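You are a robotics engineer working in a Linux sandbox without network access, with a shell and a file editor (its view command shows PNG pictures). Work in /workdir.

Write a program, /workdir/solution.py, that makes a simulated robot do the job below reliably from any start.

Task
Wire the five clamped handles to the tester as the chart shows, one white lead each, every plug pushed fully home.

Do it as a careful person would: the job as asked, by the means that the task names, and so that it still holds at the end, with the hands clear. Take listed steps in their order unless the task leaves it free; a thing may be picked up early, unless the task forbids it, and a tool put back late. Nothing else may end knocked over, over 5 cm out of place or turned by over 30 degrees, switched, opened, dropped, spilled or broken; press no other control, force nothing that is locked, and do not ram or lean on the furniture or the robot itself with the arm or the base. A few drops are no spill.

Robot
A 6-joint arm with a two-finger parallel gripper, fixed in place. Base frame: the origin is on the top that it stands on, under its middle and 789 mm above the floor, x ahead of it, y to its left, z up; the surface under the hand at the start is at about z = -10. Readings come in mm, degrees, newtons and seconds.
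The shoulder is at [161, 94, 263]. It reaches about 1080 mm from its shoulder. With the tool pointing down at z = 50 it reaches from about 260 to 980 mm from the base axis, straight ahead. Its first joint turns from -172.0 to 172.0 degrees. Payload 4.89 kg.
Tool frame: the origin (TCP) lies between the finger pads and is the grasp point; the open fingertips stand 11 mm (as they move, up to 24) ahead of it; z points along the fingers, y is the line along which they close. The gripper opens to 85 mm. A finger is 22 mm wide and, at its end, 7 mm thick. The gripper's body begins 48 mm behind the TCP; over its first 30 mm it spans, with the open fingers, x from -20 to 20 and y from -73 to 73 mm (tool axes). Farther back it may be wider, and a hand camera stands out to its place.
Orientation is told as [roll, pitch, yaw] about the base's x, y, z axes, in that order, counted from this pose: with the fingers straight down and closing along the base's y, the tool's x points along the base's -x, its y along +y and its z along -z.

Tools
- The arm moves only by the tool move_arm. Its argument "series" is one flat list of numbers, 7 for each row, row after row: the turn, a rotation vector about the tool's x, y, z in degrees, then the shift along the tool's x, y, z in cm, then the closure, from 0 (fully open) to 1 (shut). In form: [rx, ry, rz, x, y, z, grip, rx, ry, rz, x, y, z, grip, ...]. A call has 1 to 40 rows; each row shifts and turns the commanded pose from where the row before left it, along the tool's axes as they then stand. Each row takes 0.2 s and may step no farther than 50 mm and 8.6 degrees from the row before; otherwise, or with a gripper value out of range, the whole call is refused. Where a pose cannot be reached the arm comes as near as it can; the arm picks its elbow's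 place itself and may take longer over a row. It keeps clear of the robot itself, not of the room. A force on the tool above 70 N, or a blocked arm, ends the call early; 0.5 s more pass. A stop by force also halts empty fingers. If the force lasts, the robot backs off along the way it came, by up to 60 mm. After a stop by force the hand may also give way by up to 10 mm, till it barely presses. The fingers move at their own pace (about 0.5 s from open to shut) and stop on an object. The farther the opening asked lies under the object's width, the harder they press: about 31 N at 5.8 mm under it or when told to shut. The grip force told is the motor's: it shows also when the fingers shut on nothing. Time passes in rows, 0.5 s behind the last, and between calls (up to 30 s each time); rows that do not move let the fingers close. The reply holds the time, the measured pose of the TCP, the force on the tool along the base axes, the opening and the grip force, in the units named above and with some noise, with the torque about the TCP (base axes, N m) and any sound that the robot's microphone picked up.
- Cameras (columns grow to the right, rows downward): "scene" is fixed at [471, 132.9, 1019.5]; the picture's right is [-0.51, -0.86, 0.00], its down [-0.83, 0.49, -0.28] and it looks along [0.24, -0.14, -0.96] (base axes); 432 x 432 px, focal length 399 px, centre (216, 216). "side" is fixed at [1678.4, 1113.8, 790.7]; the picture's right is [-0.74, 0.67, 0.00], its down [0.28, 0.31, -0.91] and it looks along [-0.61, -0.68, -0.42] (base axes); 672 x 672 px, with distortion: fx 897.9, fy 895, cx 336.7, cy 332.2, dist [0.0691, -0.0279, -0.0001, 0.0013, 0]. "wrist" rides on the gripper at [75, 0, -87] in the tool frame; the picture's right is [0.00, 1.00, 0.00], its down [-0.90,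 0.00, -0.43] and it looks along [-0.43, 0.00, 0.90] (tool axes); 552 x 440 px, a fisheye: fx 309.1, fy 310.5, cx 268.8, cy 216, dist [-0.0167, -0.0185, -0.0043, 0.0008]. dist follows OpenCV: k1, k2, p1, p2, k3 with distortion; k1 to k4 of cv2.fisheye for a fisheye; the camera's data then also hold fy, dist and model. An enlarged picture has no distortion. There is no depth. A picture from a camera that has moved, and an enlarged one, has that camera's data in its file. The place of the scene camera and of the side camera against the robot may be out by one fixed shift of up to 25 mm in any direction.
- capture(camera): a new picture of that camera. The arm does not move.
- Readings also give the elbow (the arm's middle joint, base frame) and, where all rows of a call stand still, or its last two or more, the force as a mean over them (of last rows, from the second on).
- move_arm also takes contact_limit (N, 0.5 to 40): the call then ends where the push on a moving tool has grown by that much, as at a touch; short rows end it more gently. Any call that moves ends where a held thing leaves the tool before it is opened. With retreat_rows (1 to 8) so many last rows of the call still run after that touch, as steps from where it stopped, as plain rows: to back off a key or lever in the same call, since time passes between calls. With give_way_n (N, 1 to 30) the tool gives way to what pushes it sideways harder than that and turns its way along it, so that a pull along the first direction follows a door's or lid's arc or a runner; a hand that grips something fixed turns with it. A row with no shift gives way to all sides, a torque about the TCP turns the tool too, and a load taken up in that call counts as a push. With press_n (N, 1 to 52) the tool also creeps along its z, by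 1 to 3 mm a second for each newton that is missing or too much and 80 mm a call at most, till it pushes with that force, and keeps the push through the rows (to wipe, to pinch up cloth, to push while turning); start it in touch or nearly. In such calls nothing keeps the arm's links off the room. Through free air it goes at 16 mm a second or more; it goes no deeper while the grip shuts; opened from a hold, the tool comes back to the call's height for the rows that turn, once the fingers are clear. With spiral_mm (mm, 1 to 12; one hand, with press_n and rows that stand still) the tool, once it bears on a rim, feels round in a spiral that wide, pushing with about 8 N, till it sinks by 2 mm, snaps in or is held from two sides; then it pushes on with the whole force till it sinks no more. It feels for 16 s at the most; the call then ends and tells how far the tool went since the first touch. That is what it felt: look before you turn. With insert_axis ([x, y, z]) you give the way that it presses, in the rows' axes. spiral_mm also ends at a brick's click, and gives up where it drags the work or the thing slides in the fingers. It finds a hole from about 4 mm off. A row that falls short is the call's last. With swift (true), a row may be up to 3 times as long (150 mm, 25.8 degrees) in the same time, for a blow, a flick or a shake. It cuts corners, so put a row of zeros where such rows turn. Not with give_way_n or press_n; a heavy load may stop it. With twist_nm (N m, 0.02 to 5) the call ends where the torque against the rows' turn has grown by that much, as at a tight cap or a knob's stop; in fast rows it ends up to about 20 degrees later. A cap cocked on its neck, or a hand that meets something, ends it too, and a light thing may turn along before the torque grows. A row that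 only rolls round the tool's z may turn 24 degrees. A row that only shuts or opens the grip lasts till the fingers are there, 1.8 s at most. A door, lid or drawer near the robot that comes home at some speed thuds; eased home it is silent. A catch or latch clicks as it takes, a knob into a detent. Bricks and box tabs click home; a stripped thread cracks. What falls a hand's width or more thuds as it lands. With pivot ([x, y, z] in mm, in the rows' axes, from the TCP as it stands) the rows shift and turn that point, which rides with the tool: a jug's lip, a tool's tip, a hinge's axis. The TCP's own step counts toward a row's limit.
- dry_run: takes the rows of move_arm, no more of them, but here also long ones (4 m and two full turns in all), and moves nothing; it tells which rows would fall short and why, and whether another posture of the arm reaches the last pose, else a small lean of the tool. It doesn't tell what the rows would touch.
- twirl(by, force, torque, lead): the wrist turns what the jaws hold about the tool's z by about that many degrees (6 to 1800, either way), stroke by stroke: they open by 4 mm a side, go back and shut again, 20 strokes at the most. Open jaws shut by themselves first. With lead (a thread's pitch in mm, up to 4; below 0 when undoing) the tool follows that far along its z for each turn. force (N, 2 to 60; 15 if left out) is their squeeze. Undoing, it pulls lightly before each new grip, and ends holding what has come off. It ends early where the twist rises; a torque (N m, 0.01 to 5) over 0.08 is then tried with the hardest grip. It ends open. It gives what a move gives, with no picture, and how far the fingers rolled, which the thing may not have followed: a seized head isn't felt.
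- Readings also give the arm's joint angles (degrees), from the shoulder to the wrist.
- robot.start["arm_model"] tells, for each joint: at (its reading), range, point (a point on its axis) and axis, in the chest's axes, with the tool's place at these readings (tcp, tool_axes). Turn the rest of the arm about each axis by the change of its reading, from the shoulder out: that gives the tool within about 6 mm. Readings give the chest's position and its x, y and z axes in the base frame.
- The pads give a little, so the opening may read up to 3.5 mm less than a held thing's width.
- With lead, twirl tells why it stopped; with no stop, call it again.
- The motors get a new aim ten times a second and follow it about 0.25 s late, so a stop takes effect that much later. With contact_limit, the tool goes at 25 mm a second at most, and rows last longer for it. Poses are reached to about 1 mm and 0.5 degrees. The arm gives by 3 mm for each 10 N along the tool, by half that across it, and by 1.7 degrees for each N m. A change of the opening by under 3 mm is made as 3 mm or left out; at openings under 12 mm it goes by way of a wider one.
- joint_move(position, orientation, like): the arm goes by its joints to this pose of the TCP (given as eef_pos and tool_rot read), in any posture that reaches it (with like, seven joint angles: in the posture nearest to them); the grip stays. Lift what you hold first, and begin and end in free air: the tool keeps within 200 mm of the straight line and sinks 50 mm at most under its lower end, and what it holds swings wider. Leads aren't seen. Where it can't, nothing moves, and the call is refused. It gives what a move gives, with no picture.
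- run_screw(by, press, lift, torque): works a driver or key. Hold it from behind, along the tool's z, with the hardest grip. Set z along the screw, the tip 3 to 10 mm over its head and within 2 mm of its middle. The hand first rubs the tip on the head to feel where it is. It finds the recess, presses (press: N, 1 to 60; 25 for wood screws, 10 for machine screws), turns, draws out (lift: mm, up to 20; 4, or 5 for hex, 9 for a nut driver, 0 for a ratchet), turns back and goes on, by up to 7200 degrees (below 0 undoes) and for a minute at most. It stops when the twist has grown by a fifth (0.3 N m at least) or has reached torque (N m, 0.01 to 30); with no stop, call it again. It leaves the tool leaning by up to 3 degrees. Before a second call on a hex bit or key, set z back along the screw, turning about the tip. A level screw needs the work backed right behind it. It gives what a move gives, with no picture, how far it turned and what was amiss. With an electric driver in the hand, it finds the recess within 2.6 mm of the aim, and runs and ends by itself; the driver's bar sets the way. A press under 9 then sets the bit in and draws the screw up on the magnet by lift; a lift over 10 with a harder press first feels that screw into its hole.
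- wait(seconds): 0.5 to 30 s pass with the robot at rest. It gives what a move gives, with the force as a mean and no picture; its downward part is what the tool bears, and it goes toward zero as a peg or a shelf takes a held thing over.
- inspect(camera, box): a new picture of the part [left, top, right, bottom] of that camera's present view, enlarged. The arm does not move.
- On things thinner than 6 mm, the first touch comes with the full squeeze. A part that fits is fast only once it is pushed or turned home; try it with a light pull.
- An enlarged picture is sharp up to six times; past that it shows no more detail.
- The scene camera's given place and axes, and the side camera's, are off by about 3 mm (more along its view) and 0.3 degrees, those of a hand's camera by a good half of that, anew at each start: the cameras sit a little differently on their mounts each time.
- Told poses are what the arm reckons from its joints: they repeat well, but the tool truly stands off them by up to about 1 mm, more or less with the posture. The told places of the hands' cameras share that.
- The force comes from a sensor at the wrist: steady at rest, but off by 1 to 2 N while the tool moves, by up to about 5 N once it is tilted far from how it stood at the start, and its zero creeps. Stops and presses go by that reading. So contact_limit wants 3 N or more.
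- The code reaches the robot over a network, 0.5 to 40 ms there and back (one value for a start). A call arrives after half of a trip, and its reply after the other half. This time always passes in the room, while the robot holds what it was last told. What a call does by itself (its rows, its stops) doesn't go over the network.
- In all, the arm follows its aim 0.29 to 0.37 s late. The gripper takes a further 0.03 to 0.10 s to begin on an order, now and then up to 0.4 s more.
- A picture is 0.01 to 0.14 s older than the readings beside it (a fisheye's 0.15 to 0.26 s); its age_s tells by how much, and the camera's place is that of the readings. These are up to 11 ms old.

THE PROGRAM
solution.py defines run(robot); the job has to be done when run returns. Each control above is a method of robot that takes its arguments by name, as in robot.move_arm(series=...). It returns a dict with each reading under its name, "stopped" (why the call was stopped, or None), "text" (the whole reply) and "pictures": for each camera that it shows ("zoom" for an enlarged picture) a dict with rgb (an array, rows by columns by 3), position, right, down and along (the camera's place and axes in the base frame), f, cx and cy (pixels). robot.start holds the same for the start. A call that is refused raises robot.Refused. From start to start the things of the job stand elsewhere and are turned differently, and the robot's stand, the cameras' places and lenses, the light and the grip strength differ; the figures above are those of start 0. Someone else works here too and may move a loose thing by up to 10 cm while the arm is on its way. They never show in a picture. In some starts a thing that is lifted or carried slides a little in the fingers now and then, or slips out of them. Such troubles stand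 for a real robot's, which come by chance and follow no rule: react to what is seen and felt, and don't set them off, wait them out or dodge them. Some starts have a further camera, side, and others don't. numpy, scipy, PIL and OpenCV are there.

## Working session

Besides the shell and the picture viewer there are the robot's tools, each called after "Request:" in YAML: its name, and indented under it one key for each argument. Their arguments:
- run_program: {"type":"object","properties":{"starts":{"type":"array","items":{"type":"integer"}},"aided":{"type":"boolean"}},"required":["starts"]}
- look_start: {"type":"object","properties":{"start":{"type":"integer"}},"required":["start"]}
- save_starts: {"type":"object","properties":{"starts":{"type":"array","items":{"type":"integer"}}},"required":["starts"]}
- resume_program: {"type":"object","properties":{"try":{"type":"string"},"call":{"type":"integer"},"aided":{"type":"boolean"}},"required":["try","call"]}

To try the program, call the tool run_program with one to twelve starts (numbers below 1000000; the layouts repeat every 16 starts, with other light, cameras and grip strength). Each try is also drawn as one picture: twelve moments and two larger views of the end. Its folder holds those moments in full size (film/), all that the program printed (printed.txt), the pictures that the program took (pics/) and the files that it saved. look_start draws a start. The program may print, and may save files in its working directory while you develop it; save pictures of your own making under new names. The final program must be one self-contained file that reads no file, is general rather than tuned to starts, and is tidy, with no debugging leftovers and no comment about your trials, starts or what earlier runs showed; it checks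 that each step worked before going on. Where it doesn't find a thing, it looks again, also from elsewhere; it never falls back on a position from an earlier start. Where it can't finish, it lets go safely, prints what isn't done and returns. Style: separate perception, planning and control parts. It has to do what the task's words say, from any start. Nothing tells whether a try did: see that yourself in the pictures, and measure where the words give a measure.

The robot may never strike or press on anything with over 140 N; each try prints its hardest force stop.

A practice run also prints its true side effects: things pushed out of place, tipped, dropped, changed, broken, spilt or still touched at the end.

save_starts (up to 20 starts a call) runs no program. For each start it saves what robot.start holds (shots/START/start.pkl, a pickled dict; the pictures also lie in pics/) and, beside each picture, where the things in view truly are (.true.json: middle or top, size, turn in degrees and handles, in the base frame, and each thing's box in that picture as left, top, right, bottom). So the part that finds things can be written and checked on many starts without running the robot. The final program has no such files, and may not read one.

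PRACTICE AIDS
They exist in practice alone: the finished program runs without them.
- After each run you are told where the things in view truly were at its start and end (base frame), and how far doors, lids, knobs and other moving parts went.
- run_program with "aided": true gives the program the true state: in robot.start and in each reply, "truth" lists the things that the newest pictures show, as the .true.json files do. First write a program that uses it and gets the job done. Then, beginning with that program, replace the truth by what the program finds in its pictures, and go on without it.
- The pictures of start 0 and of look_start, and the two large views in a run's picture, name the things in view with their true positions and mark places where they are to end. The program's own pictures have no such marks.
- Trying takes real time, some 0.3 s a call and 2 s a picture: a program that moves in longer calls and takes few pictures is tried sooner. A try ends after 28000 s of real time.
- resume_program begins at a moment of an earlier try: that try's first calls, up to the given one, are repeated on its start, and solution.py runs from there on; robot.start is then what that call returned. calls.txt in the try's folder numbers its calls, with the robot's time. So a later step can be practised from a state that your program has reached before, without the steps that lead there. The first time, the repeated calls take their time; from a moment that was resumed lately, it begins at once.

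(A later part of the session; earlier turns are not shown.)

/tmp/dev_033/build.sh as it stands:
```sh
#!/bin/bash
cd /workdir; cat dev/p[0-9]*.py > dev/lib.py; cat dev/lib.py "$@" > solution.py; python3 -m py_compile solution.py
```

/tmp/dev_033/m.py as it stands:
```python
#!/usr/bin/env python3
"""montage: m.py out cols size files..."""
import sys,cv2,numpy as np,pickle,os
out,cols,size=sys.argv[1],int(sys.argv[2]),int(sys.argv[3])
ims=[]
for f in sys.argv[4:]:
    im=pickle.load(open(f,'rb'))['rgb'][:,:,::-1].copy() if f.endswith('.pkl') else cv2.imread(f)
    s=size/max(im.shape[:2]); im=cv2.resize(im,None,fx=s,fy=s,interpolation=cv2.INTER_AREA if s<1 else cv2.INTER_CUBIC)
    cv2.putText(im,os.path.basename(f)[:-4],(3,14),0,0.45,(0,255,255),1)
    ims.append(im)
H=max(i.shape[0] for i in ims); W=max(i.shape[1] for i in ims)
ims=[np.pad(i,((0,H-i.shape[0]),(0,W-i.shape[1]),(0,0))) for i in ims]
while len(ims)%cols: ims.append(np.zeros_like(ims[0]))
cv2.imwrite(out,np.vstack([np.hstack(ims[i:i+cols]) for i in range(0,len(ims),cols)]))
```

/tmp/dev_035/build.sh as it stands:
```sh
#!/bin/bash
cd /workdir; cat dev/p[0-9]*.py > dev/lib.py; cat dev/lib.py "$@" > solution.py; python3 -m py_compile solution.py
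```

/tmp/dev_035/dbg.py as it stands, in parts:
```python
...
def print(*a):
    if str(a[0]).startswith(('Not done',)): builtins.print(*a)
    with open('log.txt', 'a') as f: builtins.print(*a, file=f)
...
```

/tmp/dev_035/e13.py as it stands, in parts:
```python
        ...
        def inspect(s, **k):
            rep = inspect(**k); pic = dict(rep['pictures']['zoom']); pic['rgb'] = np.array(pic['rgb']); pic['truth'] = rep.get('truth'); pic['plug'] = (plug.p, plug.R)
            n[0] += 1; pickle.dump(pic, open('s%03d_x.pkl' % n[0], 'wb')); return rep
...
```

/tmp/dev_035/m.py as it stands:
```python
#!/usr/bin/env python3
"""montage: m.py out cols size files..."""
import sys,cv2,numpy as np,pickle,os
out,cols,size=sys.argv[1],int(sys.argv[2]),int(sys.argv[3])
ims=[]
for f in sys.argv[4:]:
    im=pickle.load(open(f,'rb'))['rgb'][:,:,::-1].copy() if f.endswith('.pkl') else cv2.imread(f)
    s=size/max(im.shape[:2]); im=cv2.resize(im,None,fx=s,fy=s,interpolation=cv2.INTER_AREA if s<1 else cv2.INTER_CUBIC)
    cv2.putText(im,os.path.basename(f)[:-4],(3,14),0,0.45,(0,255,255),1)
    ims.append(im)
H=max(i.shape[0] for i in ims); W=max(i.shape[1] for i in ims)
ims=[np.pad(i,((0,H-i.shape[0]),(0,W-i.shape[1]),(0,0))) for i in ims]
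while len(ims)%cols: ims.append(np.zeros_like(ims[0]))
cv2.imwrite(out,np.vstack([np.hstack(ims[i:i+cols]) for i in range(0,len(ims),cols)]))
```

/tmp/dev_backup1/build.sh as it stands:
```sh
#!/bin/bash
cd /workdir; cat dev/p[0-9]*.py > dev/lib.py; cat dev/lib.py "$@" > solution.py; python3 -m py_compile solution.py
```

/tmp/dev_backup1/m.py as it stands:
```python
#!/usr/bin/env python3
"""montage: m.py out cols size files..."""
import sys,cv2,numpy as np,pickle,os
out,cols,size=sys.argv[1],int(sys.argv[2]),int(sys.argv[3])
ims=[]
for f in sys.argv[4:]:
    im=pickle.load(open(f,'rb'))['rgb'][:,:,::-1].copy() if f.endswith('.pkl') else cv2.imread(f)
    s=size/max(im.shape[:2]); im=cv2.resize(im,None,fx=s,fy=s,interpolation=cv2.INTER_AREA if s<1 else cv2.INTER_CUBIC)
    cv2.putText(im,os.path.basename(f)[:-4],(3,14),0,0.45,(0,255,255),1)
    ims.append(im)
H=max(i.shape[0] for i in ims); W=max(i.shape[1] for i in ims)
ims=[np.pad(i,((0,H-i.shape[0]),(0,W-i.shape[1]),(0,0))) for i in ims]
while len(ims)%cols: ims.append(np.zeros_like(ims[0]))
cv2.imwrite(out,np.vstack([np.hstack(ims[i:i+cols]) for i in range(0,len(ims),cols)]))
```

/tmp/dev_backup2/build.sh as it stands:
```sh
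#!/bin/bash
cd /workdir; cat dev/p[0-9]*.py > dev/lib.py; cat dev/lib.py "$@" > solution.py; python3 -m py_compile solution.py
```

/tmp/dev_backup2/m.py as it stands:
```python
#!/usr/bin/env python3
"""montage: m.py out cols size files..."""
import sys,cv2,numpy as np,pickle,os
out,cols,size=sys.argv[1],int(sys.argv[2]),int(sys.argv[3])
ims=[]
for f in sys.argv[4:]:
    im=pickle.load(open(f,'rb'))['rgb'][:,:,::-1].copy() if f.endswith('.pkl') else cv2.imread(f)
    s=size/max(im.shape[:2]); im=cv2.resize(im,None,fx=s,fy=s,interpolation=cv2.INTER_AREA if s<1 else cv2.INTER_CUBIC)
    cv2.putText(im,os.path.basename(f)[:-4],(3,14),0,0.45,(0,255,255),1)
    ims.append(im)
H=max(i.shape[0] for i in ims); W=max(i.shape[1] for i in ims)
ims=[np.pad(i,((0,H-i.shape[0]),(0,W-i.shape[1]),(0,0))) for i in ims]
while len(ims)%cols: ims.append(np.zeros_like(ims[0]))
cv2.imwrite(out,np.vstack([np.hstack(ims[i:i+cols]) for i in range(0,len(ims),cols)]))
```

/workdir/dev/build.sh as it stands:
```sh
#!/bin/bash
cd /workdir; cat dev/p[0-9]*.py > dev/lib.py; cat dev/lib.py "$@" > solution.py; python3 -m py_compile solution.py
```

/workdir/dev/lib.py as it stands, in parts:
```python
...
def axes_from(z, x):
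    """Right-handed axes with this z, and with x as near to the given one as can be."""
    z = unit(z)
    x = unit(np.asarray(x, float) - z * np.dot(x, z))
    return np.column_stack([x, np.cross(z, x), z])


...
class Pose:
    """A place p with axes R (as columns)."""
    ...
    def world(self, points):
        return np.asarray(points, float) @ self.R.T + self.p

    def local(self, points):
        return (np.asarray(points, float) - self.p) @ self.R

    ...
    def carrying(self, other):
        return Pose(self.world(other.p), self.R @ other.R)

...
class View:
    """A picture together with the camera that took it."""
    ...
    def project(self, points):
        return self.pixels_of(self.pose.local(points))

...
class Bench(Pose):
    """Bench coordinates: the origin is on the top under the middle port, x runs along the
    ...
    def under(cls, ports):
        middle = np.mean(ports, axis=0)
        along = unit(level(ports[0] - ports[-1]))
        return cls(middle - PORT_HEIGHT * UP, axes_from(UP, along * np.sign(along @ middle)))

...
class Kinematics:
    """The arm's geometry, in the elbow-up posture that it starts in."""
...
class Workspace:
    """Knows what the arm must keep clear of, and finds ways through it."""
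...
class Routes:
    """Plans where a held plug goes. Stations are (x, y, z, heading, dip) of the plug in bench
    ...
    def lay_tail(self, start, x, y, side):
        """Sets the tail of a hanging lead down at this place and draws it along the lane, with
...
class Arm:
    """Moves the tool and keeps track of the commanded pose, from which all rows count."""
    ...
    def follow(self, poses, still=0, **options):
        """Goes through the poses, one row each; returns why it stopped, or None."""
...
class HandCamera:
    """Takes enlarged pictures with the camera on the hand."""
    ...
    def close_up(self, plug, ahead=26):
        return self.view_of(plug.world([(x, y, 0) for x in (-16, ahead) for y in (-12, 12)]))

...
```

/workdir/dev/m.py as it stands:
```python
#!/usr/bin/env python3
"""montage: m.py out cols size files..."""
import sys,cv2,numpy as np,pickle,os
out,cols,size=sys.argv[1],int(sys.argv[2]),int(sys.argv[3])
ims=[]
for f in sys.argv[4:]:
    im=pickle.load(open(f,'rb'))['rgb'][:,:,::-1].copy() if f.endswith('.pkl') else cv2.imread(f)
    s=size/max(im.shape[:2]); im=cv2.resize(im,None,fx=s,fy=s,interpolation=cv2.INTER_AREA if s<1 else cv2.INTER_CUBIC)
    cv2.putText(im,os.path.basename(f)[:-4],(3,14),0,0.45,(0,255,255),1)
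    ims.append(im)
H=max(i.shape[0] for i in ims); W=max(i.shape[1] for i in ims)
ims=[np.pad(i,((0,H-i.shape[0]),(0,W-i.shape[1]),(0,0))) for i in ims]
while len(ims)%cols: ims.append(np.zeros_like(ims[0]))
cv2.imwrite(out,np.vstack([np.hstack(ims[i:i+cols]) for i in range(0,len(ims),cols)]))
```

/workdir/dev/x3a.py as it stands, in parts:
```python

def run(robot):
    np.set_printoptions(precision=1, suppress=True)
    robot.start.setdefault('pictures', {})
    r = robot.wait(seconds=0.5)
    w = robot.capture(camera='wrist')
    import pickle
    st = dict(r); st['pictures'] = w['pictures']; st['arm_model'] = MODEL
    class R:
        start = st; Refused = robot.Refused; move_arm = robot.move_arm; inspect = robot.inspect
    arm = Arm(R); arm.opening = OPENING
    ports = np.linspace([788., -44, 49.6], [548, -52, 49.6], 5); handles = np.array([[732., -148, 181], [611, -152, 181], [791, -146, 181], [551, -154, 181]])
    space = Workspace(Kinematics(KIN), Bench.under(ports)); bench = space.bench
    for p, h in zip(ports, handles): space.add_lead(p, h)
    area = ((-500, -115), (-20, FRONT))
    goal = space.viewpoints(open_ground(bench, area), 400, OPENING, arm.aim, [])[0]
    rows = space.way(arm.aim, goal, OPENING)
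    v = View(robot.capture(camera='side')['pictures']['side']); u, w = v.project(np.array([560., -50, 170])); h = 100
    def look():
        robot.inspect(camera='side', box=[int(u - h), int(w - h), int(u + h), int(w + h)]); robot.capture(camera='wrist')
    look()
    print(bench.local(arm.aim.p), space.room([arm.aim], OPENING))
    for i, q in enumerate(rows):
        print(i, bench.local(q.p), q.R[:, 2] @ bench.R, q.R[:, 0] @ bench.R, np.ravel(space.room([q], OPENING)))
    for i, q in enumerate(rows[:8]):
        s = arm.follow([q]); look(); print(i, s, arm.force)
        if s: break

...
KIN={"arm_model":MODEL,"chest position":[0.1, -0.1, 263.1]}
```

Request:
run_program:
  starts: [88,89,90,91,92,93,94,95,96,97,98,100]

```text
start 88: the program ran to its end; ended at 996 s after 431 calls; force stops 0; side effects: none; picture: runs/038_start88/film.png
truly, at the start (base frame, mm): white lead middle [660.0, -800.0, -5.0]; white plug middle [755.0, -749.0, -2.0], turned 129.0 degrees; white plug middle [730.0, -718.0, -2.0], turned 129.0 degrees; white lead middle [562.0, -809.0, -5.0]; white plug middle [658.0, -714.0, -2.0], turned 123.0 degrees; white plug middle [599.0, -777.0, -2.0], turned 130.0 degrees; white lead middle [529.0, -675.0, -5.0]; white plug middle [605.0, -590.0, -2.0], turned 125.0 degrees; white plug middle [606.0, -640.0, -2.0], turned 157.0 degrees; white lead middle [253.0, -375.0, -6.0]; white plug middle [354.0, -302.0, -2.0], turned 142.0 degrees; white plug middle [296.0, -294.0, -2.0], turned 135.0 degrees; white lead middle [156.0, -231.0, -5.0]; white plug middle [274.0, -239.0, -2.0], turned 111.0 degrees; white plug middle [226.0, -140.0, -2.0], turned 93.0 degrees; finished handle number eleven minus button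 middle [-143.0, -393.0, 25.0], slid to -0.0 (shut 0.0, open 1.0)
truly, at the end (base frame, mm): white lead middle [325.0, -484.0, 159.0]; white plug middle [327.0, -585.0, 185.0], turned 131.0 degrees; white plug middle [326.0, -428.0, 54.0], turned 120.0 degrees; white lead middle [275.0, -473.0, 118.0]; white plug middle [365.0, -473.0, 54.0], turned 120.0 degrees; white plug middle [249.0, -494.0, 185.0], turned 60.0 degrees; white lead middle [424.0, -586.0, 171.0]; white plug middle [404.0, -519.0, 54.0], turned 120.0 degrees; white plug middle [405.0, -676.0, 185.0], turned -50.0 degrees; white lead middle [353.0, -522.0, 123.0]; white plug middle [288.0, -540.0, 185.0], turned -49.0 degrees; white plug middle [443.0, -565.0, 54.0], turned 121.0 degrees; white lead middle [410.0, -634.0, 118.0]; white plug middle [366.0, -631.0, 185.0], turned 105.0 degrees; white plug middle [482.0, -610.0, 54.0], turned 31.0 degrees
truly, parts that move: finished handle number eleven minus button slides from 0 (shut) to 1 (open) mm: -0 at the start, -0 to -0 on the way, -0 at the end; finished handle number eleven power button slides from 0 (shut) to 1 (open) mm: -0 at the start, -0 to -0 on the way, -0 at the end; finished handle number eleven mode button slides from 0 (shut) to 1 (open) mm: -0 at the start, -0 to -0 on the way, -0 at the end
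Port 1 is wired.
Port 2 is wired.
Port 3 is wired.
Port 4 is wired.
Port 5 is wired.

start 89: the program ran to its end; ended at 887 s after 409 calls; force stops 0; side effects: none; picture: runs/038_start89/film.png
truly, at the start (base frame, mm): white lead middle [1040.0, 53.0, -2.0]; white plug middle [1063.0, 165.0, 2.0], turned 170.0 degrees; white plug middle [1007.0, 151.0, 2.0], turned -169.0 degrees; white lead middle [940.0, 5.0, -2.0]; white plug middle [992.0, 100.0, 2.0], turned 162.0 degrees; white plug middle [953.0, 112.0, 2.0], turned 162.0 degrees; white lead middle [924.0, 78.0, -1.0]; white plug middle [904.0, 185.0, 2.0], turned -159.0 degrees; white plug middle [867.0, 171.0, 2.0], turned -159.0 degrees; white lead middle [458.0, -24.0, -1.0]; white plug middle [462.0, 71.0, 2.0], turned -158.0 degrees; white plug middle [437.0, 90.0, 2.0], turned 178.0 degrees; white lead middle [419.0, 30.0, -2.0]; white plug middle [391.0, 135.0, 2.0], turned -154.0 degrees; white plug middle [355.0, 117.0, 2.0], turned -154.0 degrees
truly, at the end (base frame, mm): white lead middle [594.0, 15.0, 160.0]; white plug middle [675.0, -35.0, 189.0], turned -178.0 degrees; white plug middle [553.0, 63.0, 58.0], turned 82.0 degrees; white lead middle [536.0, 13.0, 137.0]; white plug middle [555.0, -39.0, 189.0], turned 21.0 degrees; white plug middle [613.0, 65.0, 58.0], turned 172.0 degrees; white lead middle [694.0, 20.0, 190.0]; white plug middle [795.0, -33.0, 189.0], turned 1.0 degrees; white plug middle [673.0, 66.0, 58.0], turned 171.0 degrees; white lead middle [664.0, 12.0, 150.0]; white plug middle [615.0, -37.0, 189.0], turned -89.0 degrees; white plug middle [733.0, 68.0, 58.0], turned -99.0 degrees; white lead middle [717.0, 17.0, 132.0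]; white plug middle [735.0, -34.0, 189.0], turned 2.0 degrees; white plug middle [793.0, 69.0, 58.0], turned 171.0 degrees
Port 1 is wired.
Port 2 is wired.
Port 3 is wired.
Port 4 is wired.
Port 5 is wired.

start 90: the program ran to its end; ended at 1001 s after 467 calls; force stops 0; side effects: none; picture: runs/038_start90/film.png
truly, at the start (base frame, mm): white lead middle [932.0, -138.0, -1.0]; white plug middle [943.0, -26.0, 3.0], turned -167.0 degrees; white plug middle [908.0, -49.0, 3.0], turned 164.0 degrees; white lead middle [995.0, -73.0, -1.0]; white plug middle [1029.0, 20.0, 3.0], turned 137.0 degrees; white plug middle [979.0, 36.0, 3.0], turned 167.0 degrees; white lead middle [847.0, -69.0, -1.0]; white plug middle [880.0, 37.0, 3.0], turned 179.0 degrees; white plug middle [763.0, 23.0, 3.0], turned -160.0 degrees; white lead middle [467.0, -50.0, 1.0]; white plug middle [440.0, 29.0, 3.0], turned -114.0 degrees; white plug middle [462.0, 37.0, 3.0], turned -135.0 degrees; white lead middle [245.0, -77.0, -1.0]; white plug middle [342.0, -28.0, 3.0], turned 125.0 degrees; white plug middle [315.0, 2.0, 3.0], turned 141.0 degrees; finished handle number eleven minus button middle [171.0, -385.0, 31.0], slid to -0.0 (shut 0.0, open 1.0)
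truly, at the end (base frame, mm): white lead middle [496.0, -109.0, 152.0]; white plug middle [518.0, -177.0, 190.0], turned 16.0 degrees; white plug middle [585.0, -79.0, 59.0], turned 166.0 degrees; white lead middle [566.0, -129.0, 157.0]; white plug middle [637.0, -186.0, 190.0], turned 176.0 degrees; white plug middle [525.0, -75.0, 59.0], turned 166.0 degrees; white lead middle [764.0, -180.0, 150.0]; white plug middle [697.0, -189.0, 190.0], turned 86.0 degrees; white plug middle [764.0, -92.0, 59.0], turned 167.0 degrees; white lead middle [678.0, -148.0, 157.0]; white plug middle [645.0, -84.0, 59.0], turned -15.0 degrees; white plug middle [757.0, -193.0, 190.0], turned -4.0 degrees; white lead middle [637.0, -144.0, 126.0]; white plug middle [704.0, -88.0, 59.0], turned -13.0 degrees; white plug middle [578.0, -181.0, 190.0], turned -4.0 degrees
truly, parts that move: finished handle number eleven minus button slides from 0 (shut) to 1 (open) mm: -0 at the start, -0 to -0 on the way, -0 at the end; finished handle number eleven power button slides from 0 (shut) to 1 (open) mm: -0 at the start, -0 to -0 on the way, -0 at the end; finished handle number eleven plus button slides from 0 (shut) to 1 (open) mm: -0 at the start, -0 to -0 on the way, -0 at the end
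Port 1 is wired.
Port 2 is wired.
Port 3 is wired.
Port 4 is wired.
Port 5 is wired.

start 91: the program ran to its end; ended at 809 s after 381 calls; force stops 0; side effects: none; picture: runs/038_start91/film.png
truly, at the start (base frame, mm): white lead middle [758.0, -653.0, -4.0]; white plug middle [859.0, -640.0, -1.0], turned 116.0 degrees; white plug middle [835.0, -556.0, -1.0], turned 126.0 degrees; white lead middle [679.0, -627.0, -4.0]; white plug middle [740.0, -601.0, -1.0], turned 139.0 degrees; white plug middle [777.0, -531.0, -1.0], turned 126.0 degrees; white lead middle [634.0, -604.0, -3.0]; white plug middle [693.0, -553.0, -1.0], turned 139.0 degrees; white plug middle [727.0, -516.0, -1.0], turned 123.0 degrees; white lead middle [315.0, -289.0, -4.0]; white plug middle [361.0, -180.0, -1.0], turned 144.0 degrees; white plug middle [389.0, -242.0, -1.0], turned 160.0 degrees; white lead middle [184.0, -349.0, -4.0]; white plug middle [275.0, -275.0, -1.0], turned 138.0 degrees; white plug middle [212.0, -251.0, -1.0], turned 162.0 degrees; finished handle number eleven minus button middle [-84.0, -413.0, 24.0], slid to -0.0 (shut 0.0, open 1.0)
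truly, at the end (base frame, mm): white lead middle [393.0, -424.0, 159.0]; white plug middle [412.0, -523.0, 186.0], turned 140.0 degrees; white plug middle [384.0, -368.0, 55.0], turned 131.0 degrees; white lead middle [345.0, -380.0, 154.0]; white plug middle [319.0, -447.0, 186.0], turned -20.0 degrees; white plug middle [430.0, -407.0, 55.0], turned 130.0 degrees; white lead middle [521.0, -541.0, 144.0]; white plug middle [504.0, -600.0, 186.0], turned 51.0 degrees; white plug middle [477.0, -445.0, 55.0], turned 130.0 degrees; white lead middle [423.0, -469.0, 134.0]; white plug middle [523.0, -483.0, 55.0], turned 130.0 degrees; white plug middle [366.0, -485.0, 186.0], turned 163.0 degrees; white lead middle [479.0, -512.0, 129.0]; white plug middle [458.0, -561.0, 186.0], turned -37.0 degrees; white plug middle [569.0, -521.0, 55.0], turned 130.0 degrees
truly, parts that move: finished handle number eleven minus button slides from 0 (shut) to 1 (open) mm: -0 at the start, -0 to -0 on the way, -0 at the end; finished handle number eleven power button slides from 0 (shut) to 1 (open) mm: -0 at the start, -0 to -0 on the way, -0 at the end; finished handle number eleven plus button slides from 0 (shut) to 1 (open) mm: -0 at the start, -0 to -0 on the way, -0 at the end
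Port 1 is wired.
Port 2 is wired.
Port 3 is wired.
Port 4 is wired.
Port 5 is wired.

start 92: the program ran to its end; ended at 827 s after 377 calls; force stops 0; side effects: none; picture: runs/038_start92/film.png
truly, at the start (base frame, mm): white lead middle [656.0, -728.0, -5.0]; white plug middle [696.0, -618.0, -3.0], turned 140.0 degrees; white plug middle [700.0, -667.0, -3.0], turned 118.0 degrees; white lead middle [705.0, -670.0, -7.0]; white plug middle [804.0, -624.0, -3.0], turned 128.0 degrees; white plug middle [779.0, -592.0, -3.0], turned 128.0 degrees; white lead middle [628.0, -657.0, -4.0]; white plug middle [680.0, -560.0, -3.0], turned 148.0 degrees; white plug middle [728.0, -705.0, -3.0], turned 48.0 degrees; white lead middle [327.0, -337.0, -6.0]; white plug middle [455.0, -309.0, -3.0], turned 88.0 degrees; white plug middle [346.0, -240.0, -3.0], turned 146.0 degrees; white lead middle [107.0, -346.0, -7.0]; white plug middle [201.0, -302.0, -3.0], turned 117.0 degrees; white plug middle [153.0, -237.0, -3.0], turned 144.0 degrees
truly, at the end (base frame, mm): white lead middle [354.0, -414.0, 154.0]; white plug middle [411.0, -426.0, 53.0], turned 127.0 degrees; white plug middle [298.0, -461.0, 184.0], turned 57.0 degrees; white lead middle [349.0, -432.0, 183.0]; white plug middle [387.0, -542.0, 184.0], turned -42.0 degrees; white plug middle [367.0, -386.0, 53.0], turned 127.0 degrees; white lead middle [439.0, -547.0, 165.0]; white plug middle [456.0, -467.0, 53.0], turned 127.0 degrees; white plug middle [475.0, -623.0, 184.0], turned 139.0 degrees; white lead middle [460.0, -553.0, 132.0]; white plug middle [544.0, -548.0, 53.0], turned 128.0 degrees; white plug middle [431.0, -583.0, 184.0], turned 138.0 degrees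; white lead middle [421.0, -473.0, 138.0]; white plug middle [500.0, -508.0, 53.0], turned 127.0 degrees; white plug middle [342.0, -501.0, 184.0], turned 138.0 degrees
Port 1 is wired.
Port 2 is wired.
Port 3 is wired.
Port 4 is wired.
Port 5 is wired.

start 93: the program ran to its end; ended at 1076 s after 592 calls; force stops 0; side effects: bi lead4 a on the floor; bi lead4 b on the floor; picture: runs/038_start93/film.png
truly, at the start (base frame, mm): white lead middle [1036.0, -190.0, -2.0]; white plug middle [1057.0, -59.0, 0.0], turned 168.0 degrees; white plug middle [1028.0, -121.0, 1.0], turned -180.0 degrees; white lead middle [986.0, -190.0, -1.0]; white plug middle [1003.0, -79.0, 1.0], turned 179.0 degrees; white plug middle [911.0, -107.0, 0.0], turned -135.0 degrees; white lead middle [870.0, -124.0, -3.0]; white plug middle [867.0, -9.0, 0.0], turned 179.0 degrees; white plug middle [821.0, -39.0, 0.0], turned -141.0 degrees; white lead middle [463.0, -96.0, 4.0]; white plug middle [520.0, 20.0, 1.0], turned -166.0 degrees; white plug middle [451.0, -38.0, 0.0], turned 137.0 degrees; white lead middle [403.0, -115.0, -3.0]; white plug middle [395.0, 7.0, 0.0], turned -179.0 degrees; white plug middle [360.0, -36.0, 0.0], turned -144.0 degrees; finished handle number eleven power button middle [143.0, -361.0, 32.0], slid to -0.0 (shut 0.0, open 1.0)
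truly, at the end (base frame, mm): white lead middle [503.0, -140.0, 146.0]; white plug middle [518.0, -209.0, 187.0], turned 14.0 degrees; white plug middle [590.0, -115.0, 56.0], turned 163.0 degrees; white lead middle [672.0, -171.0, 182.0]; white plug middle [756.0, -237.0, 187.0], turned -96.0 degrees; white plug middle [649.0, -123.0, 56.0], turned 164.0 degrees; white lead middle [607.0, -143.0, 144.0]; white plug middle [578.0, -216.0, 187.0], turned 84.0 degrees; white plug middle [709.0, -129.0, 56.0], turned 163.0 degrees; white lead middle [758.0, 166.0, -773.0]; white plug middle [696.0, 93.0, -778.0], turned 35.0 degrees; white plug middle [798.0, 56.0, -780.0], turned 16.0 degrees; white lead middle [685.0, -164.0, 138.0]; white plug middle [697.0, -231.0, 187.0], turned -5.0 degrees; white plug middle [768.0, -137.0, 56.0], turned 163.0 degrees
truly, parts that move: finished handle number eleven power button slides from 0 (shut) to 1 (open) mm: -0 at the start, -0 to -0 on the way, -0 at the end; finished handle number eleven plus button slides from 0 (shut) to 1 (open) mm: -0 at the start, -0 to -0 on the way, -0 at the end; finished handle number eleven minus button slides from 0 (shut) to 1 (open) mm: -0 at the start, -0 to -0 on the way, -0 at the end
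Trying again: the arm stopped: stopped in row 12: the held thing left the tool; the commanded pose is now the measured one.
Port 1 is wired.
Port 2 is wired.
Port 3 is wired.
Port 4 is wired.
Trying again: no loose lead within reach was found.
Trying again: no loose lead within reach was found.
Trying again: no loose lead within reach was found.
Trying again: no loose lead within reach was found.
Trying again: no loose lead within reach was found.
Trying again: no loose lead within reach was found.
Trying again: no loose lead within reach was found.
Trying again: no loose lead within reach was found.
Trying again: no loose lead within reach was found.
Trying again: no loose lead within reach was found.
Trying again: no loose lead within reach was found.
Trying again: no loose lead within reach was found.
Not done: ports [5] are not wired, because a lead could not be wired in spite of several attempts.

start 94: the program ran to its end; ended at 902 s after 394 calls; force stops 0; side effects: none; picture: runs/038_start94/film.png
truly, at the start (base frame, mm): white lead middle [659.0, -788.0, -3.0]; white plug middle [743.0, -728.0, 0.0], turned 120.0 degrees; white plug middle [724.0, -700.0, 0.0], turned 144.0 degrees; white lead middle [518.0, -768.0, -4.0]; white plug middle [653.0, -728.0, 0.0], turned 92.0 degrees; white plug middle [564.0, -745.0, 0.0], turned 97.0 degrees; white lead middle [575.0, -609.0, -3.0]; white plug middle [674.0, -553.0, 0.0], turned 145.0 degrees; white plug middle [581.0, -488.0, 0.0], turned 169.0 degrees; white lead middle [231.0, -357.0, -4.0]; white plug middle [281.0, -316.0, 0.0], turned 157.0 degrees; white plug middle [275.0, -245.0, 0.0], turned -166.0 degrees; white lead middle [161.0, -176.0, -3.0]; white plug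 middle [241.0, -242.0, 0.0], turned 54.0 degrees; white plug middle [279.0, -167.0, 0.0], turned 95.0 degrees
truly, at the end (base frame, mm): white lead middle [343.0, -471.0, 151.0]; white plug middle [338.0, -556.0, 187.0], turned 45.0 degrees; white plug middle [331.0, -399.0, 56.0], turned 123.0 degrees; white lead middle [333.0, -486.0, 177.0]; white plug middle [256.0, -468.0, 187.0], turned 63.0 degrees; white plug middle [372.0, -443.0, 56.0], turned 122.0 degrees; white lead middle [419.0, -603.0, 124.0]; white plug middle [379.0, -600.0, 187.0], turned 132.0 degrees; white plug middle [494.0, -575.0, 56.0], turned 123.0 degrees; white lead middle [395.0, -526.0, 179.0]; white plug middle [419.0, -644.0, 187.0], turned -47.0 degrees; white plug middle [413.0, -487.0, 56.0], turned 122.0 degrees; white lead middle [361.0, -481.0, 131.0]; white plug middle [297.0, -512.0, 187.0], turned -47.0 degrees; white plug middle [453.0, -531.0, 56.0], turned 122.0 degrees
Port 1 is wired.
Port 2 is wired.
Port 3 is wired.
Port 4 is wired.
Port 5 is wired.

start 95: the program ran to its end; ended at 822 s after 384 calls; force stops 0; side effects: none; picture: runs/038_start95/film.png
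truly, at the start (base frame, mm): white lead middle [991.0, -220.0, 1.0]; white plug middle [996.0, -103.0, 3.0], turned -159.0 degrees; white plug middle [976.0, -138.0, 4.0], turned 171.0 degrees; white lead middle [942.0, -143.0, 2.0]; white plug middle [978.0, -42.0, 3.0], turned 168.0 degrees; white plug middle [939.0, -34.0, 3.0], turned 170.0 degrees; white lead middle [875.0, -127.0, 0.0]; white plug middle [865.0, -4.0, 3.0], turned -136.0 degrees; white plug middle [809.0, -61.0, 3.0], turned -172.0 degrees; white lead middle [412.0, -83.0, 1.0]; white plug middle [458.0, 17.0, 3.0], turned 165.0 degrees; white plug middle [420.0, 22.0, 3.0], turned 165.0 degrees; white lead middle [347.0, -107.0, 0.0]; white plug middle [350.0, -4.0, 3.0], turned -172.0 degrees; white plug middle [309.0, -2.0, 3.0], turned -169.0 degrees
truly, at the end (base frame, mm): white lead middle [556.0, -163.0, 159.0]; white plug middle [626.0, -227.0, 190.0], turned 173.0 degrees; white plug middle [519.0, -112.0, 59.0], turned 163.0 degrees; white lead middle [505.0, -137.0, 167.0]; white plug middle [506.0, -212.0, 190.0], turned 103.0 degrees; white plug middle [579.0, -119.0, 59.0], turned 162.0 degrees; white lead middle [660.0, -166.0, 193.0]; white plug middle [745.0, -242.0, 190.0], turned -7.0 degrees; white plug middle [638.0, -127.0, 59.0], turned 163.0 degrees; white lead middle [654.0, -196.0, 179.0]; white plug middle [566.0, -220.0, 190.0], turned 173.0 degrees; white plug middle [698.0, -134.0, 59.0], turned 72.0 degrees; white lead middle [692.0, -194.0, 145.0]; white plug middle [757.0, -141.0, 59.0], turned 162.0 degrees; white plug middle [685.0, -235.0, 190.0], turned 118.0 degrees
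Port 1 is wired.
Port 2 is wired.
Port 3 is wired.
Port 4 is wired.
Port 5 is wired.

start 96: the program ran to its end; ended at 1180 s after 591 calls; force stops 0; side effects: none; picture: runs/038_start96/film.png
truly, at the start (base frame, mm): white lead middle [1053.0, 21.0, -7.0]; white plug middle [1012.0, 135.0, -3.0], turned -153.0 degrees; white plug middle [1017.0, 99.0, -3.0], turned -173.0 degrees; white lead middle [1013.0, -43.0, -7.0]; white plug middle [1001.0, 73.0, -3.0], turned -175.0 degrees; white plug middle [923.0, 7.0, -3.0], turned -108.0 degrees; white lead middle [920.0, 3.0, -5.0]; white plug middle [908.0, 120.0, -3.0], turned -145.0 degrees; white plug middle [836.0, 70.0, -3.0], turned -171.0 degrees; white lead middle [442.0, -88.0, -7.0]; white plug middle [466.0, 2.0, -3.0], turned -143.0 degrees; white plug middle [409.0, 10.0, -3.0], turned -173.0 degrees; white lead middle [336.0, 10.0, -6.0]; white plug middle [452.0, 49.0, -3.0], turned 119.0 degrees; white plug middle [390.0, 79.0, -3.0], turned 129.0 degrees
truly, at the end (base frame, mm): white lead middle [574.0, -85.0, 173.0]; white plug middle [546.0, -26.0, 53.0], turned -6.0 degrees; white plug middle [672.0, -119.0, 184.0], turned 94.0 degrees; white lead middle [530.0, -64.0, 142.0]; white plug middle [552.0, -127.0, 184.0], turned 24.0 degrees; white plug middle [606.0, -22.0, 53.0], turned 174.0 degrees; white lead middle [709.0, -58.0, 158.0]; white plug middle [792.0, -113.0, 184.0], turned -176.0 degrees; white plug middle [666.0, -19.0, 53.0], turned 174.0 degrees; white lead middle [688.0, -85.0, 160.0]; white plug middle [612.0, -123.0, 184.0], turned -176.0 degrees; white plug middle [725.0, -15.0, 53.0], turned 173.0 degrees; white lead middle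 [719.0, -52.0, 132.0]; white plug middle [732.0, -116.0, 184.0], turned 4.0 degrees; white plug middle [785.0, -11.0, 53.0], turned 174.0 degrees
Port 1 is wired.
Port 2 is wired.
Port 3 is wired.
Port 4 is wired.
Port 5 is wired.

start 97: the program ran to its end; ended at 969 s after 428 calls; force stops 0; side effects: none; picture: runs/038_start97/film.png
truly, at the start (base frame, mm): white lead middle [682.0, -787.0, -3.0]; white plug middle [772.0, -755.0, 0.0], turned 139.0 degrees; white plug middle [762.0, -701.0, 0.0], turned 141.0 degrees; white lead middle [632.0, -686.0, -2.0]; white plug middle [741.0, -641.0, 0.0], turned 103.0 degrees; white plug middle [693.0, -612.0, 0.0], turned 123.0 degrees; white lead middle [568.0, -685.0, -1.0]; white plug middle [628.0, -632.0, 1.0], turned 118.0 degrees; white plug middle [658.0, -609.0, 0.0], turned 115.0 degrees; white lead middle [237.0, -374.0, -3.0]; white plug middle [327.0, -312.0, 0.0], turned 117.0 degrees; white plug middle [287.0, -303.0, 0.0], turned 148.0 degrees; white lead middle [107.0, -369.0, -4.0]; white plug middle [182.0, -323.0, 0.0], turned 147.0 degrees; white plug middle [174.0, -266.0, 0.0], turned 120.0 degrees; finished handle number eleven minus button middle [-129.0, -402.0, 29.0], slid to -0.0 (shut 0.0, open 1.0)
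truly, at the end (base frame, mm): white lead middle [356.0, -453.0, 180.0]; white plug middle [349.0, -573.0, 187.0], turned -47.0 degrees; white plug middle [342.0, -415.0, 56.0], turned 122.0 degrees; white lead middle [303.0, -421.0, 144.0]; white plug middle [268.0, -484.0, 187.0], turned -27.0 degrees; white plug middle [383.0, -459.0, 56.0], turned 123.0 degrees; white lead middle [444.0, -549.0, 187.0]; white plug middle [431.0, -660.0, 187.0], turned 43.0 degrees; white plug middle [424.0, -503.0, 56.0], turned 123.0 degrees; white lead middle [374.0, -499.0, 130.0]; white plug middle [308.0, -529.0, 187.0], turned -47.0 degrees; white plug middle [465.0, -547.0, 56.0], turned 122.0 degrees; white lead middle [442.0, -598.0, 125.0]; white plug middle [391.0, -616.0, 187.0], turned 132.0 degrees; white plug middle [506.0, -591.0, 56.0], turned 33.0 degrees
truly, parts that move: finished handle number eleven minus button slides from 0 (shut) to 1 (open) mm: -0 at the start, -0 to -0 on the way, -0 at the end; finished handle number eleven power button slides from 0 (shut) to 1 (open) mm: -0 at the start, -0 to -0 on the way, -0 at the end; finished handle number eleven mode button slides from 0 (shut) to 1 (open) mm: -0 at the start, -0 to -0 on the way, -0 at the end; finished handle number eleven plus button slides from 0 (shut) to 1 (open) mm: -0 at the start, -0 to -0 on the way, -0 at the end
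Port 1 is wired.
Port 2 is wired.
Port 3 is wired.
Port 4 is wired.
Port 5 is wired.

start 98: the program ran to its end; ended at 1413 s after 660 calls; force stops 0; side effects: none; picture: runs/038_start98/film.png
truly, at the start (base frame, mm): white lead middle [1007.0, -96.0, 4.0]; white plug middle [1017.0, -11.0, 6.0], turned -148.0 degrees; white plug middle [1040.0, 10.0, 3.0], turned 158.0 degrees; white lead middle [979.0, -71.0, -1.0]; white plug middle [969.0, 56.0, 3.0], turned 160.0 degrees; white plug middle [979.0, -15.0, 3.0], turned 138.0 degrees; white lead middle [890.0, -40.0, 0.0]; white plug middle [892.0, 71.0, 3.0], turned -178.0 degrees; white plug middle [859.0, 43.0, 3.0], turned 145.0 degrees; white lead middle [442.0, -66.0, 16.0]; white plug middle [487.0, 19.0, 3.0], turned -173.0 degrees; white plug middle [368.0, -17.0, 3.0], turned -153.0 degrees; white lead middle [412.0, 46.0, -1.0]; white plug middle [407.0, 137.0, 3.0], turned -160.0 degrees; white plug middle [348.0, 152.0, 3.0], turned -143.0 degrees; finished handle number eleven minus button middle [205.0, -305.0, 28.0], slid to -0.0 (shut 0.0, open 1.0)
truly, at the end (base frame, mm): white lead middle [633.0, -9.0, 155.0]; white plug middle [668.0, -99.0, 189.0], turned -23.0 degrees; white plug middle [554.0, 10.0, 58.0], turned 166.0 degrees; white lead middle [562.0, -18.0, 154.0]; white plug middle [614.0, 6.0, 58.0], turned 167.0 degrees; white plug middle [549.0, -92.0, 189.0], turned 107.0 degrees; white lead middle [721.0, -54.0, 154.0]; white plug middle [788.0, -106.0, 190.0], turned 179.0 degrees; white plug middle [674.0, 3.0, 58.0], turned 167.0 degrees; white lead middle [647.0, -39.0, 132.0]; white plug middle [609.0, -96.0, 189.0], turned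 86.0 degrees; white plug middle [734.0, -1.0, 58.0], turned 167.0 degrees; white lead middle [766.0, -85.0, 124.0]; white plug middle [794.0, -4.0, 58.0], turned -13.0 degrees; white plug middle [728.0, -102.0, 189.0], turned -93.0 degrees
truly, parts that move: finished handle number eleven minus button slides from 0 (shut) to 1 (open) mm: -0 at the start, -0 to -0 on the way, -0 at the end; finished handle number eleven power button slides from 0 (shut) to 1 (open) mm: -0 at the start, -0 to -0 on the way, -0 at the end; finished handle number eleven plus button slides from 0 (shut) to 1 (open) mm: -0 at the start, -0 to -0 on the way, -0 at the end
Port 1 is wired.
Trying again: there is no clear way for the arm.
Trying again: the fingers came down on something.
Port 2 is wired.
Port 3 is wired.
Port 4 is wired.
Trying again: a plug does not lie where it was expected.
Trying again: a plug does not lie where it was expected.
Trying again: the cord lies under the plug.
Trying again: the lead's tail would not lie in the lane.
Trying again: the cord lies under the plug.
Port 5 is wired.

start 100: the program ran to its end; ended at 1021 s after 473 calls; force stops 0; side effects: none; picture: runs/038_start100/film.png
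truly, at the start (base frame, mm): white lead middle [1044.0, -83.0, 3.0]; white plug middle [1075.0, 22.0, 6.0], turned 172.0 degrees; white plug middle [1036.0, 23.0, 6.0], turned 174.0 degrees; white lead middle [1003.0, -68.0, 3.0]; white plug middle [994.0, 40.0, 6.0], turned -170.0 degrees; white plug middle [956.0, 30.0, 6.0], turned -164.0 degrees; white lead middle [850.0, -46.0, 3.0]; white plug middle [867.0, 34.0, 6.0], turned 140.0 degrees; white plug middle [867.0, 63.0, 6.0], turned 134.0 degrees; white lead middle [416.0, -65.0, 2.0]; white plug middle [457.0, -6.0, 6.0], turned -134.0 degrees; white plug middle [407.0, 59.0, 6.0], turned -172.0 degrees; white lead middle [351.0, -206.0, 2.0]; white plug middle [430.0, -146.0, 6.0], turned 104.0 degrees; white plug middle [331.0, -85.0, 6.0], turned -180.0 degrees; finished handle number eleven mode button middle [212.0, -374.0, 37.0], slid to -0.0 (shut 0.0, open 1.0)
truly, at the end (base frame, mm): white lead middle [622.0, -72.0, 178.0]; white plug middle [671.0, -150.0, 193.0], turned 92.0 degrees; white plug middle [548.0, -52.0, 62.0], turned 172.0 degrees; white lead middle [526.0, -93.0, 150.0]; white plug middle [551.0, -154.0, 193.0], turned 22.0 degrees; white plug middle [608.0, -50.0, 62.0], turned 171.0 degrees; white lead middle [711.0, -107.0, 186.0]; white plug middle [668.0, -49.0, 62.0], turned 172.0 degrees; white plug middle [791.0, -147.0, 193.0], turned 92.0 degrees; white lead middle [693.0, -99.0, 191.0]; white plug middle [611.0, -152.0, 193.0], turned -178.0 degrees; white plug middle [728.0, -46.0, 62.0], turned 172.0 degrees; white lead middle [709.0, -88.0, 141.0]; white plug middle [731.0, -148.0, 193.0], turned 3.0 degrees; white plug middle [788.0, -45.0, 62.0], turned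 172.0 degrees
truly, parts that move: finished handle number eleven mode button slides from 0 (shut) to 1 (open) mm: -0 at the start, -0 to -0 on the way, -0 at the end; finished handle number eleven power button slides from 0 (shut) to 1 (open) mm: -0 at the start, -0 to -0 on the way, -0 at the end; finished handle number eleven plus button slides from 0 (shut) to 1 (open) mm: -0 at the start, -0 to -0 on the way, -0 at the end; finished handle number eleven minus button slides from 0 (shut) to 1 (open) mm: -0 at the start, -0 to -0 on the way, -0 at the end
Port 1 is wired.
Port 2 is wired.
Port 3 is wired.
Port 4 is wired.
Port 5 is wired.
```

```bash
cd /workdir; R=runs/038_start93; head -60 $R/calls.txt | tr '\n' ';'; ls $R/pics/*.png | head -30 | xargs -n1 basename | tr '\n' ' '; ls $R/film
```

```text
1 1.3 s move_arm;2 3.9 s move_arm;3 3.9 s inspect;4 7.5 s move_arm;5 7.5 s inspect;6 10.0 s move_arm;7 10.1 s inspect;8 12.8 s move_arm;9 12.9 s inspect;10 15.7 s move_arm;11 15.7 s inspect;12 19.6 s move_arm;13 19.6 s inspect;14 19.6 s inspect;15 26.4 s move_arm;16 26.4 s inspect;17 26.5 s inspect;18 30.8 s move_arm;19 30.8 s inspect;20 30.9 s inspect;21 32.2 s move_arm;22 33.1 s move_arm;23 36.0 s move_arm;24 36.9 s move_arm;25 37.9 s move_arm;26 39.0 s move_arm;27 55.6 s move_arm;28 61.3 s move_arm;29 61.3 s inspect;30 64.3 s move_arm;31 65.3 s move_arm;32 66.6 s move_arm;33 69.6 s move_arm;34 69.6 s inspect;35 69.6 s inspect;36 73.4 s move_arm;37 73.4 s inspect;38 73.4 s inspect;39 75.7 s move_arm;40 75.8 s inspect;41 75.8 s inspect;42 80.3 s move_arm;43 80.3 s inspect;44 80.4 s inspect;45 86.8 s move_arm;46 86.8 s inspect;47 87.0 s inspect;48 88.5 s move_arm;49 89.3 s move_arm;50 92.3 s move_arm;51 93.1 s move_arm;52 94.2 s move_arm;53 95.2 s move_arm;54 113.1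 s move_arm;55 121.6 s move_arm;56 121.6 s inspect;57 129.3 s move_arm;58 132.3 s move_arm;59 133.2 s move_arm;60 134.2 s move_arm;000_scene.png 000_side.png 000_wrist.png 003_zoom.png 006_zoom.png 008_zoom.png 011_zoom.png 013_zoom.png 016_zoom.png 017_zoom.png 020_zoom.png 021_zoom.png 023_zoom.png 024_zoom.png 037_zoom.png 043_zoom.png 044_zoom.png 047_zoom.png 048_zoom.png 050_zoom.png 051_zoom.png 054_zoom.png 055_zoom.png 058_zoom.png 059_zoom.png 071_zoom.png 078_zoom.png 079_zoom.png 082_zoom.png 083_zoom.png 00_0s.png
01_26s.png
02_73s.png
03_113s.png
04_144s.png
05_240s.png
06_311s.png
07_452s.png
08_561s.png
09_715s.png
10_1017s.png
11_1076s.png
```

```bash
cd /workdir && R=runs/038_start93/pics; python3 dev/m.py v/a.png 3 440 $R/020_zoom.png $R/021_zoom.png $R/023_zoom.png $R/024_zoom.png $R/037_zoom.png runs/038_start93/film/02_73s.png; cat $R/037_zoom.json
```

```text
{"position": [792.0, 69.8, 283.5], "right": [0.8986, -0.4389, -0.0036], "down": [-0.3941, -0.8103, 0.4337], "along": [-0.1933, -0.3883, -0.901], "f": 526.9, "cx": 577.0, "cy": 226.8, "age_s": 0.177}
```

View /workdir/v/a.png

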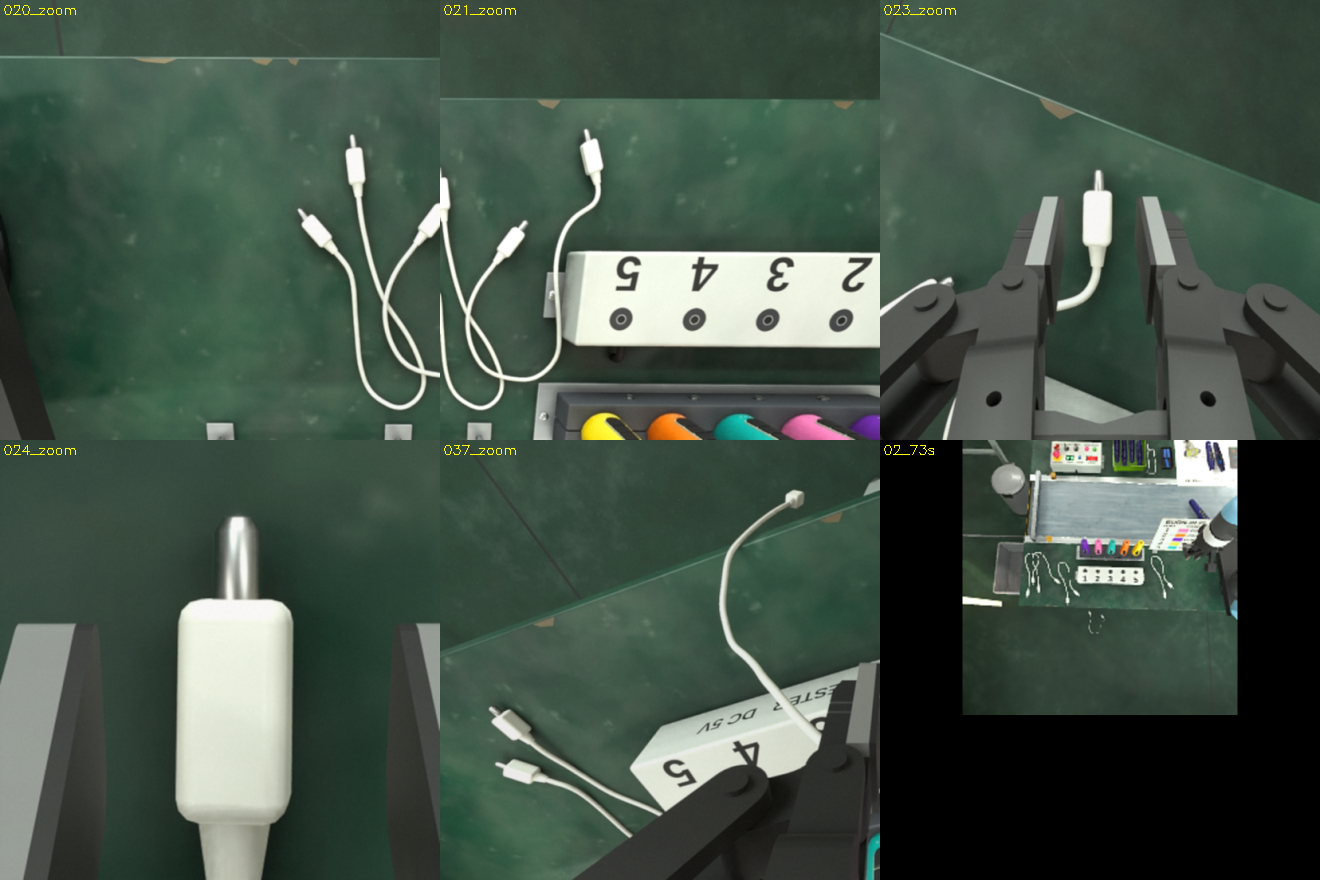

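```bash
cd /workdir && python3 - <<'EOF'
s=open('dev/x3a.py').read()
tail=s[s.index('\nMODEL='):]
open('dev/x3b.py','w').write('''

def run(robot):
    np.set_printoptions(precision=1, suppress=True)
    r = robot.wait(seconds=0.5)
    w = robot.capture(camera='wrist')
    st = dict(r); st['pictures'] = w['pictures']
    class R:
        start = st; Refused = robot.Refused; move_arm = robot.move_arm; inspect = robot.inspect
    arm = Arm(R); arm.opening = 0; cam = HandCamera(R, arm)
    ports = np.linspace([768., -137, 43.6], [530, -108, 43.6], 5)
    space = Workspace(Kinematics(KIN), Bench.under(ports)); bench = space.bench
    held = Pose(np.array([2., 0, 21.7]), axes_from([0.7, 0, -0.7], [0.7, 0, 0.7]))
    rows = Routes(space, held).lay_tail(arm.aim, -120, 80, 1)
    v = View(robot.capture(camera='side')['pictures']['side']); u, w = v.project(bench.world([-60, 150, 100])); h = 170
    def look():
        robot.inspect(camera='side', box=[int(u - h), int(w - h), int(u + h), int(w + h)]); cam.close_up(arm.pose.carrying(held))
    look(); print(bench.local(arm.pose.p), arm.gap)
    for i, q in enumerate(rows):
        s = arm.follow([q]); print(i, bench.local(q.p), s, arm.force, arm.gap)
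        if i % 3 == 2: look()
        if s: break
'''+tail)
EOF
dev/build.sh dev/x3b.py
```

```text
(no output)
```

Request:
resume_program:
  try: "038_start93"
  call: 29

```text
start 93: the program ran to its end; ended at 69 s after 17 calls; force stops 0; side effects: bi lead4 a on the floor; bi lead4 b on the floor; picture: runs/039_start93/film.png
truly, at the start (base frame, mm): white lead middle [1036.0, -190.0, -2.0]; white plug middle [1057.0, -59.0, 0.0], turned 168.0 degrees; white plug middle [1028.0, -121.0, 1.0], turned -180.0 degrees; white lead middle [986.0, -190.0, -1.0]; white plug middle [1003.0, -79.0, 1.0], turned 179.0 degrees; white plug middle [911.0, -107.0, 0.0], turned -135.0 degrees; white lead middle [870.0, -124.0, -3.0]; white plug middle [867.0, -9.0, 0.0], turned 179.0 degrees; white plug middle [821.0, -39.0, 0.0], turned -141.0 degrees; white lead middle [463.0, -96.0, 4.0]; white plug middle [520.0, 20.0, 1.0], turned -166.0 degrees; white plug middle [451.0, -38.0, 0.0], turned 137.0 degrees; white lead middle [403.0, -115.0, -3.0]; white plug middle [395.0, 7.0, 0.0], turned -179.0 degrees; white plug middle [360.0, -36.0, 0.0], turned -144.0 degrees; finished handle number eleven power button middle [143.0, -361.0, 32.0], slid to -0.0 (shut 0.0, open 1.0)
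truly, at the end (base frame, mm): white lead middle [1036.0, -190.0, -2.0]; white plug middle [1057.0, -59.0, 0.0], turned 168.0 degrees; white plug middle [1028.0, -121.0, 1.0], turned -180.0 degrees; white lead middle [986.0, -190.0, -1.0]; white plug middle [1003.0, -79.0, 1.0], turned 179.0 degrees; white plug middle [911.0, -107.0, 0.0], turned -135.0 degrees; white lead middle [870.0, -124.0, -3.0]; white plug middle [867.0, -9.0, 0.0], turned 179.0 degrees; white plug middle [821.0, -39.0, 0.0], turned -141.0 degrees; white lead middle [772.0, 223.0, -662.0]; white plug middle [883.0, 237.0, -552.0], turned 49.0 degrees; white plug middle [681.0, 116.0, -773.0], turned 122.0 degrees; white lead middle [403.0, -114.0, -3.0]; white plug middle [395.0, 7.0, 0.0], turned -179.0 degrees; white plug middle [360.0, -36.0, 0.0], turned -144.0 degrees
truly, parts that move: finished handle number eleven power button slides from 0 (shut) to 1 (open) mm: -0 at the start, -0 to -0 on the way, -0 at the end
[ 93.2 137.  202.4] 12.1
0 [ 77.5 134.9 225.1] None [-0.2 -0.3 -0.3] 12.1
1 [ 61.8 132.8 247.7] None [ 0.2 -0.1 -0.3] 12.1
2 [ 46.1 130.7 270.4] None [ 0.4 -0.1 -0.2] 12.1
3 [ 30.4 128.6 293.1] None [-0.3 -0.5 -0.7] 12.1
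4 [ 14.8 126.6 315.7] None [ 0.2  0.2 -0.4] 12.1
5 [ -0.9 124.5 338.4] None [ 0.5  0.3 -3.9] 12.1
6 [-16.6 122.4 361. ] None [  0.5   4.1 -15.4] 12.1
7 [-32.3 120.3 383.7] stopped in row 1: the held thing left the tool; the commanded pose is now the measured one [-0.2 -0.1  0.2] 0.0
```

```bash
cd /workdir; dev/build.sh; cat /tmp/u1.py | head -40; R=runs/039_start93/pics; Z=($(ls $R/*zoom.png | tail -6)); python3 dev/m.py v/a.png 3 440 ${Z[0]} ${Z[2]} ${Z[4]}
```

```text
import sys; sys.path.insert(0,'/workdir/dev')
from data import *
np.set_printoptions(precision=0,suppress=True,linewidth=200)
def space_of(d,n):
    B,ports,handles,c=rig_of(d); W=Workspace(Kinematics(pickle.load(open(d+'/start.pkl','rb'))),B)
    for p,h in list(zip(ports,handles))[:n]: W.add_lead(p,h)
    return B,W
class Free(Sighting):
    def beside(s,*a): return np.zeros((0,3)),np.zeros((0,3))
if __name__=='__main__':
  B,W=space_of('/workdir/runs/023_start45',4); print(B.local([0,0,0]))
  q=B.carrying(Pose(np.array([-243,74,6.]),turn(UP,125))); tool=q.carrying(fingers_at(0)); R=Routes(W,tool.inverse().carrying(q))
  for x in (-290,-270,-250,-230):
    P=[R.tool(x,y,30,a) for y,a in TAIL_BERTHS]; print(x,W.room(P,12)[0], W.kinematics.solve(np.array([P[0].p]),np.array([P[0].R]))[0], R.to_lane(tool.shifted(25*UP),x,TAIL_BERTHS) is not None)
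  rows=W.sweep([tool.shifted(25*UP),R.tool(-290,117,30,-140)],30); print(W.room(rows,12)[0])
  d='/workdir/runs/023_start41'; B,W=space_of(d,4); print(B.local([0,0,0]))
  t=tool_of(pic_of(d,457)).shifted(-70*UP); print(t.R[:,2]@B.R*100, W.room([t],12))
  j,w,l=W.kinematics.solve(t.p[None],t.R[None]); print(j); print(B.local(w[0,:,:3])); print(B.local(l[0,:4,:3]))
```

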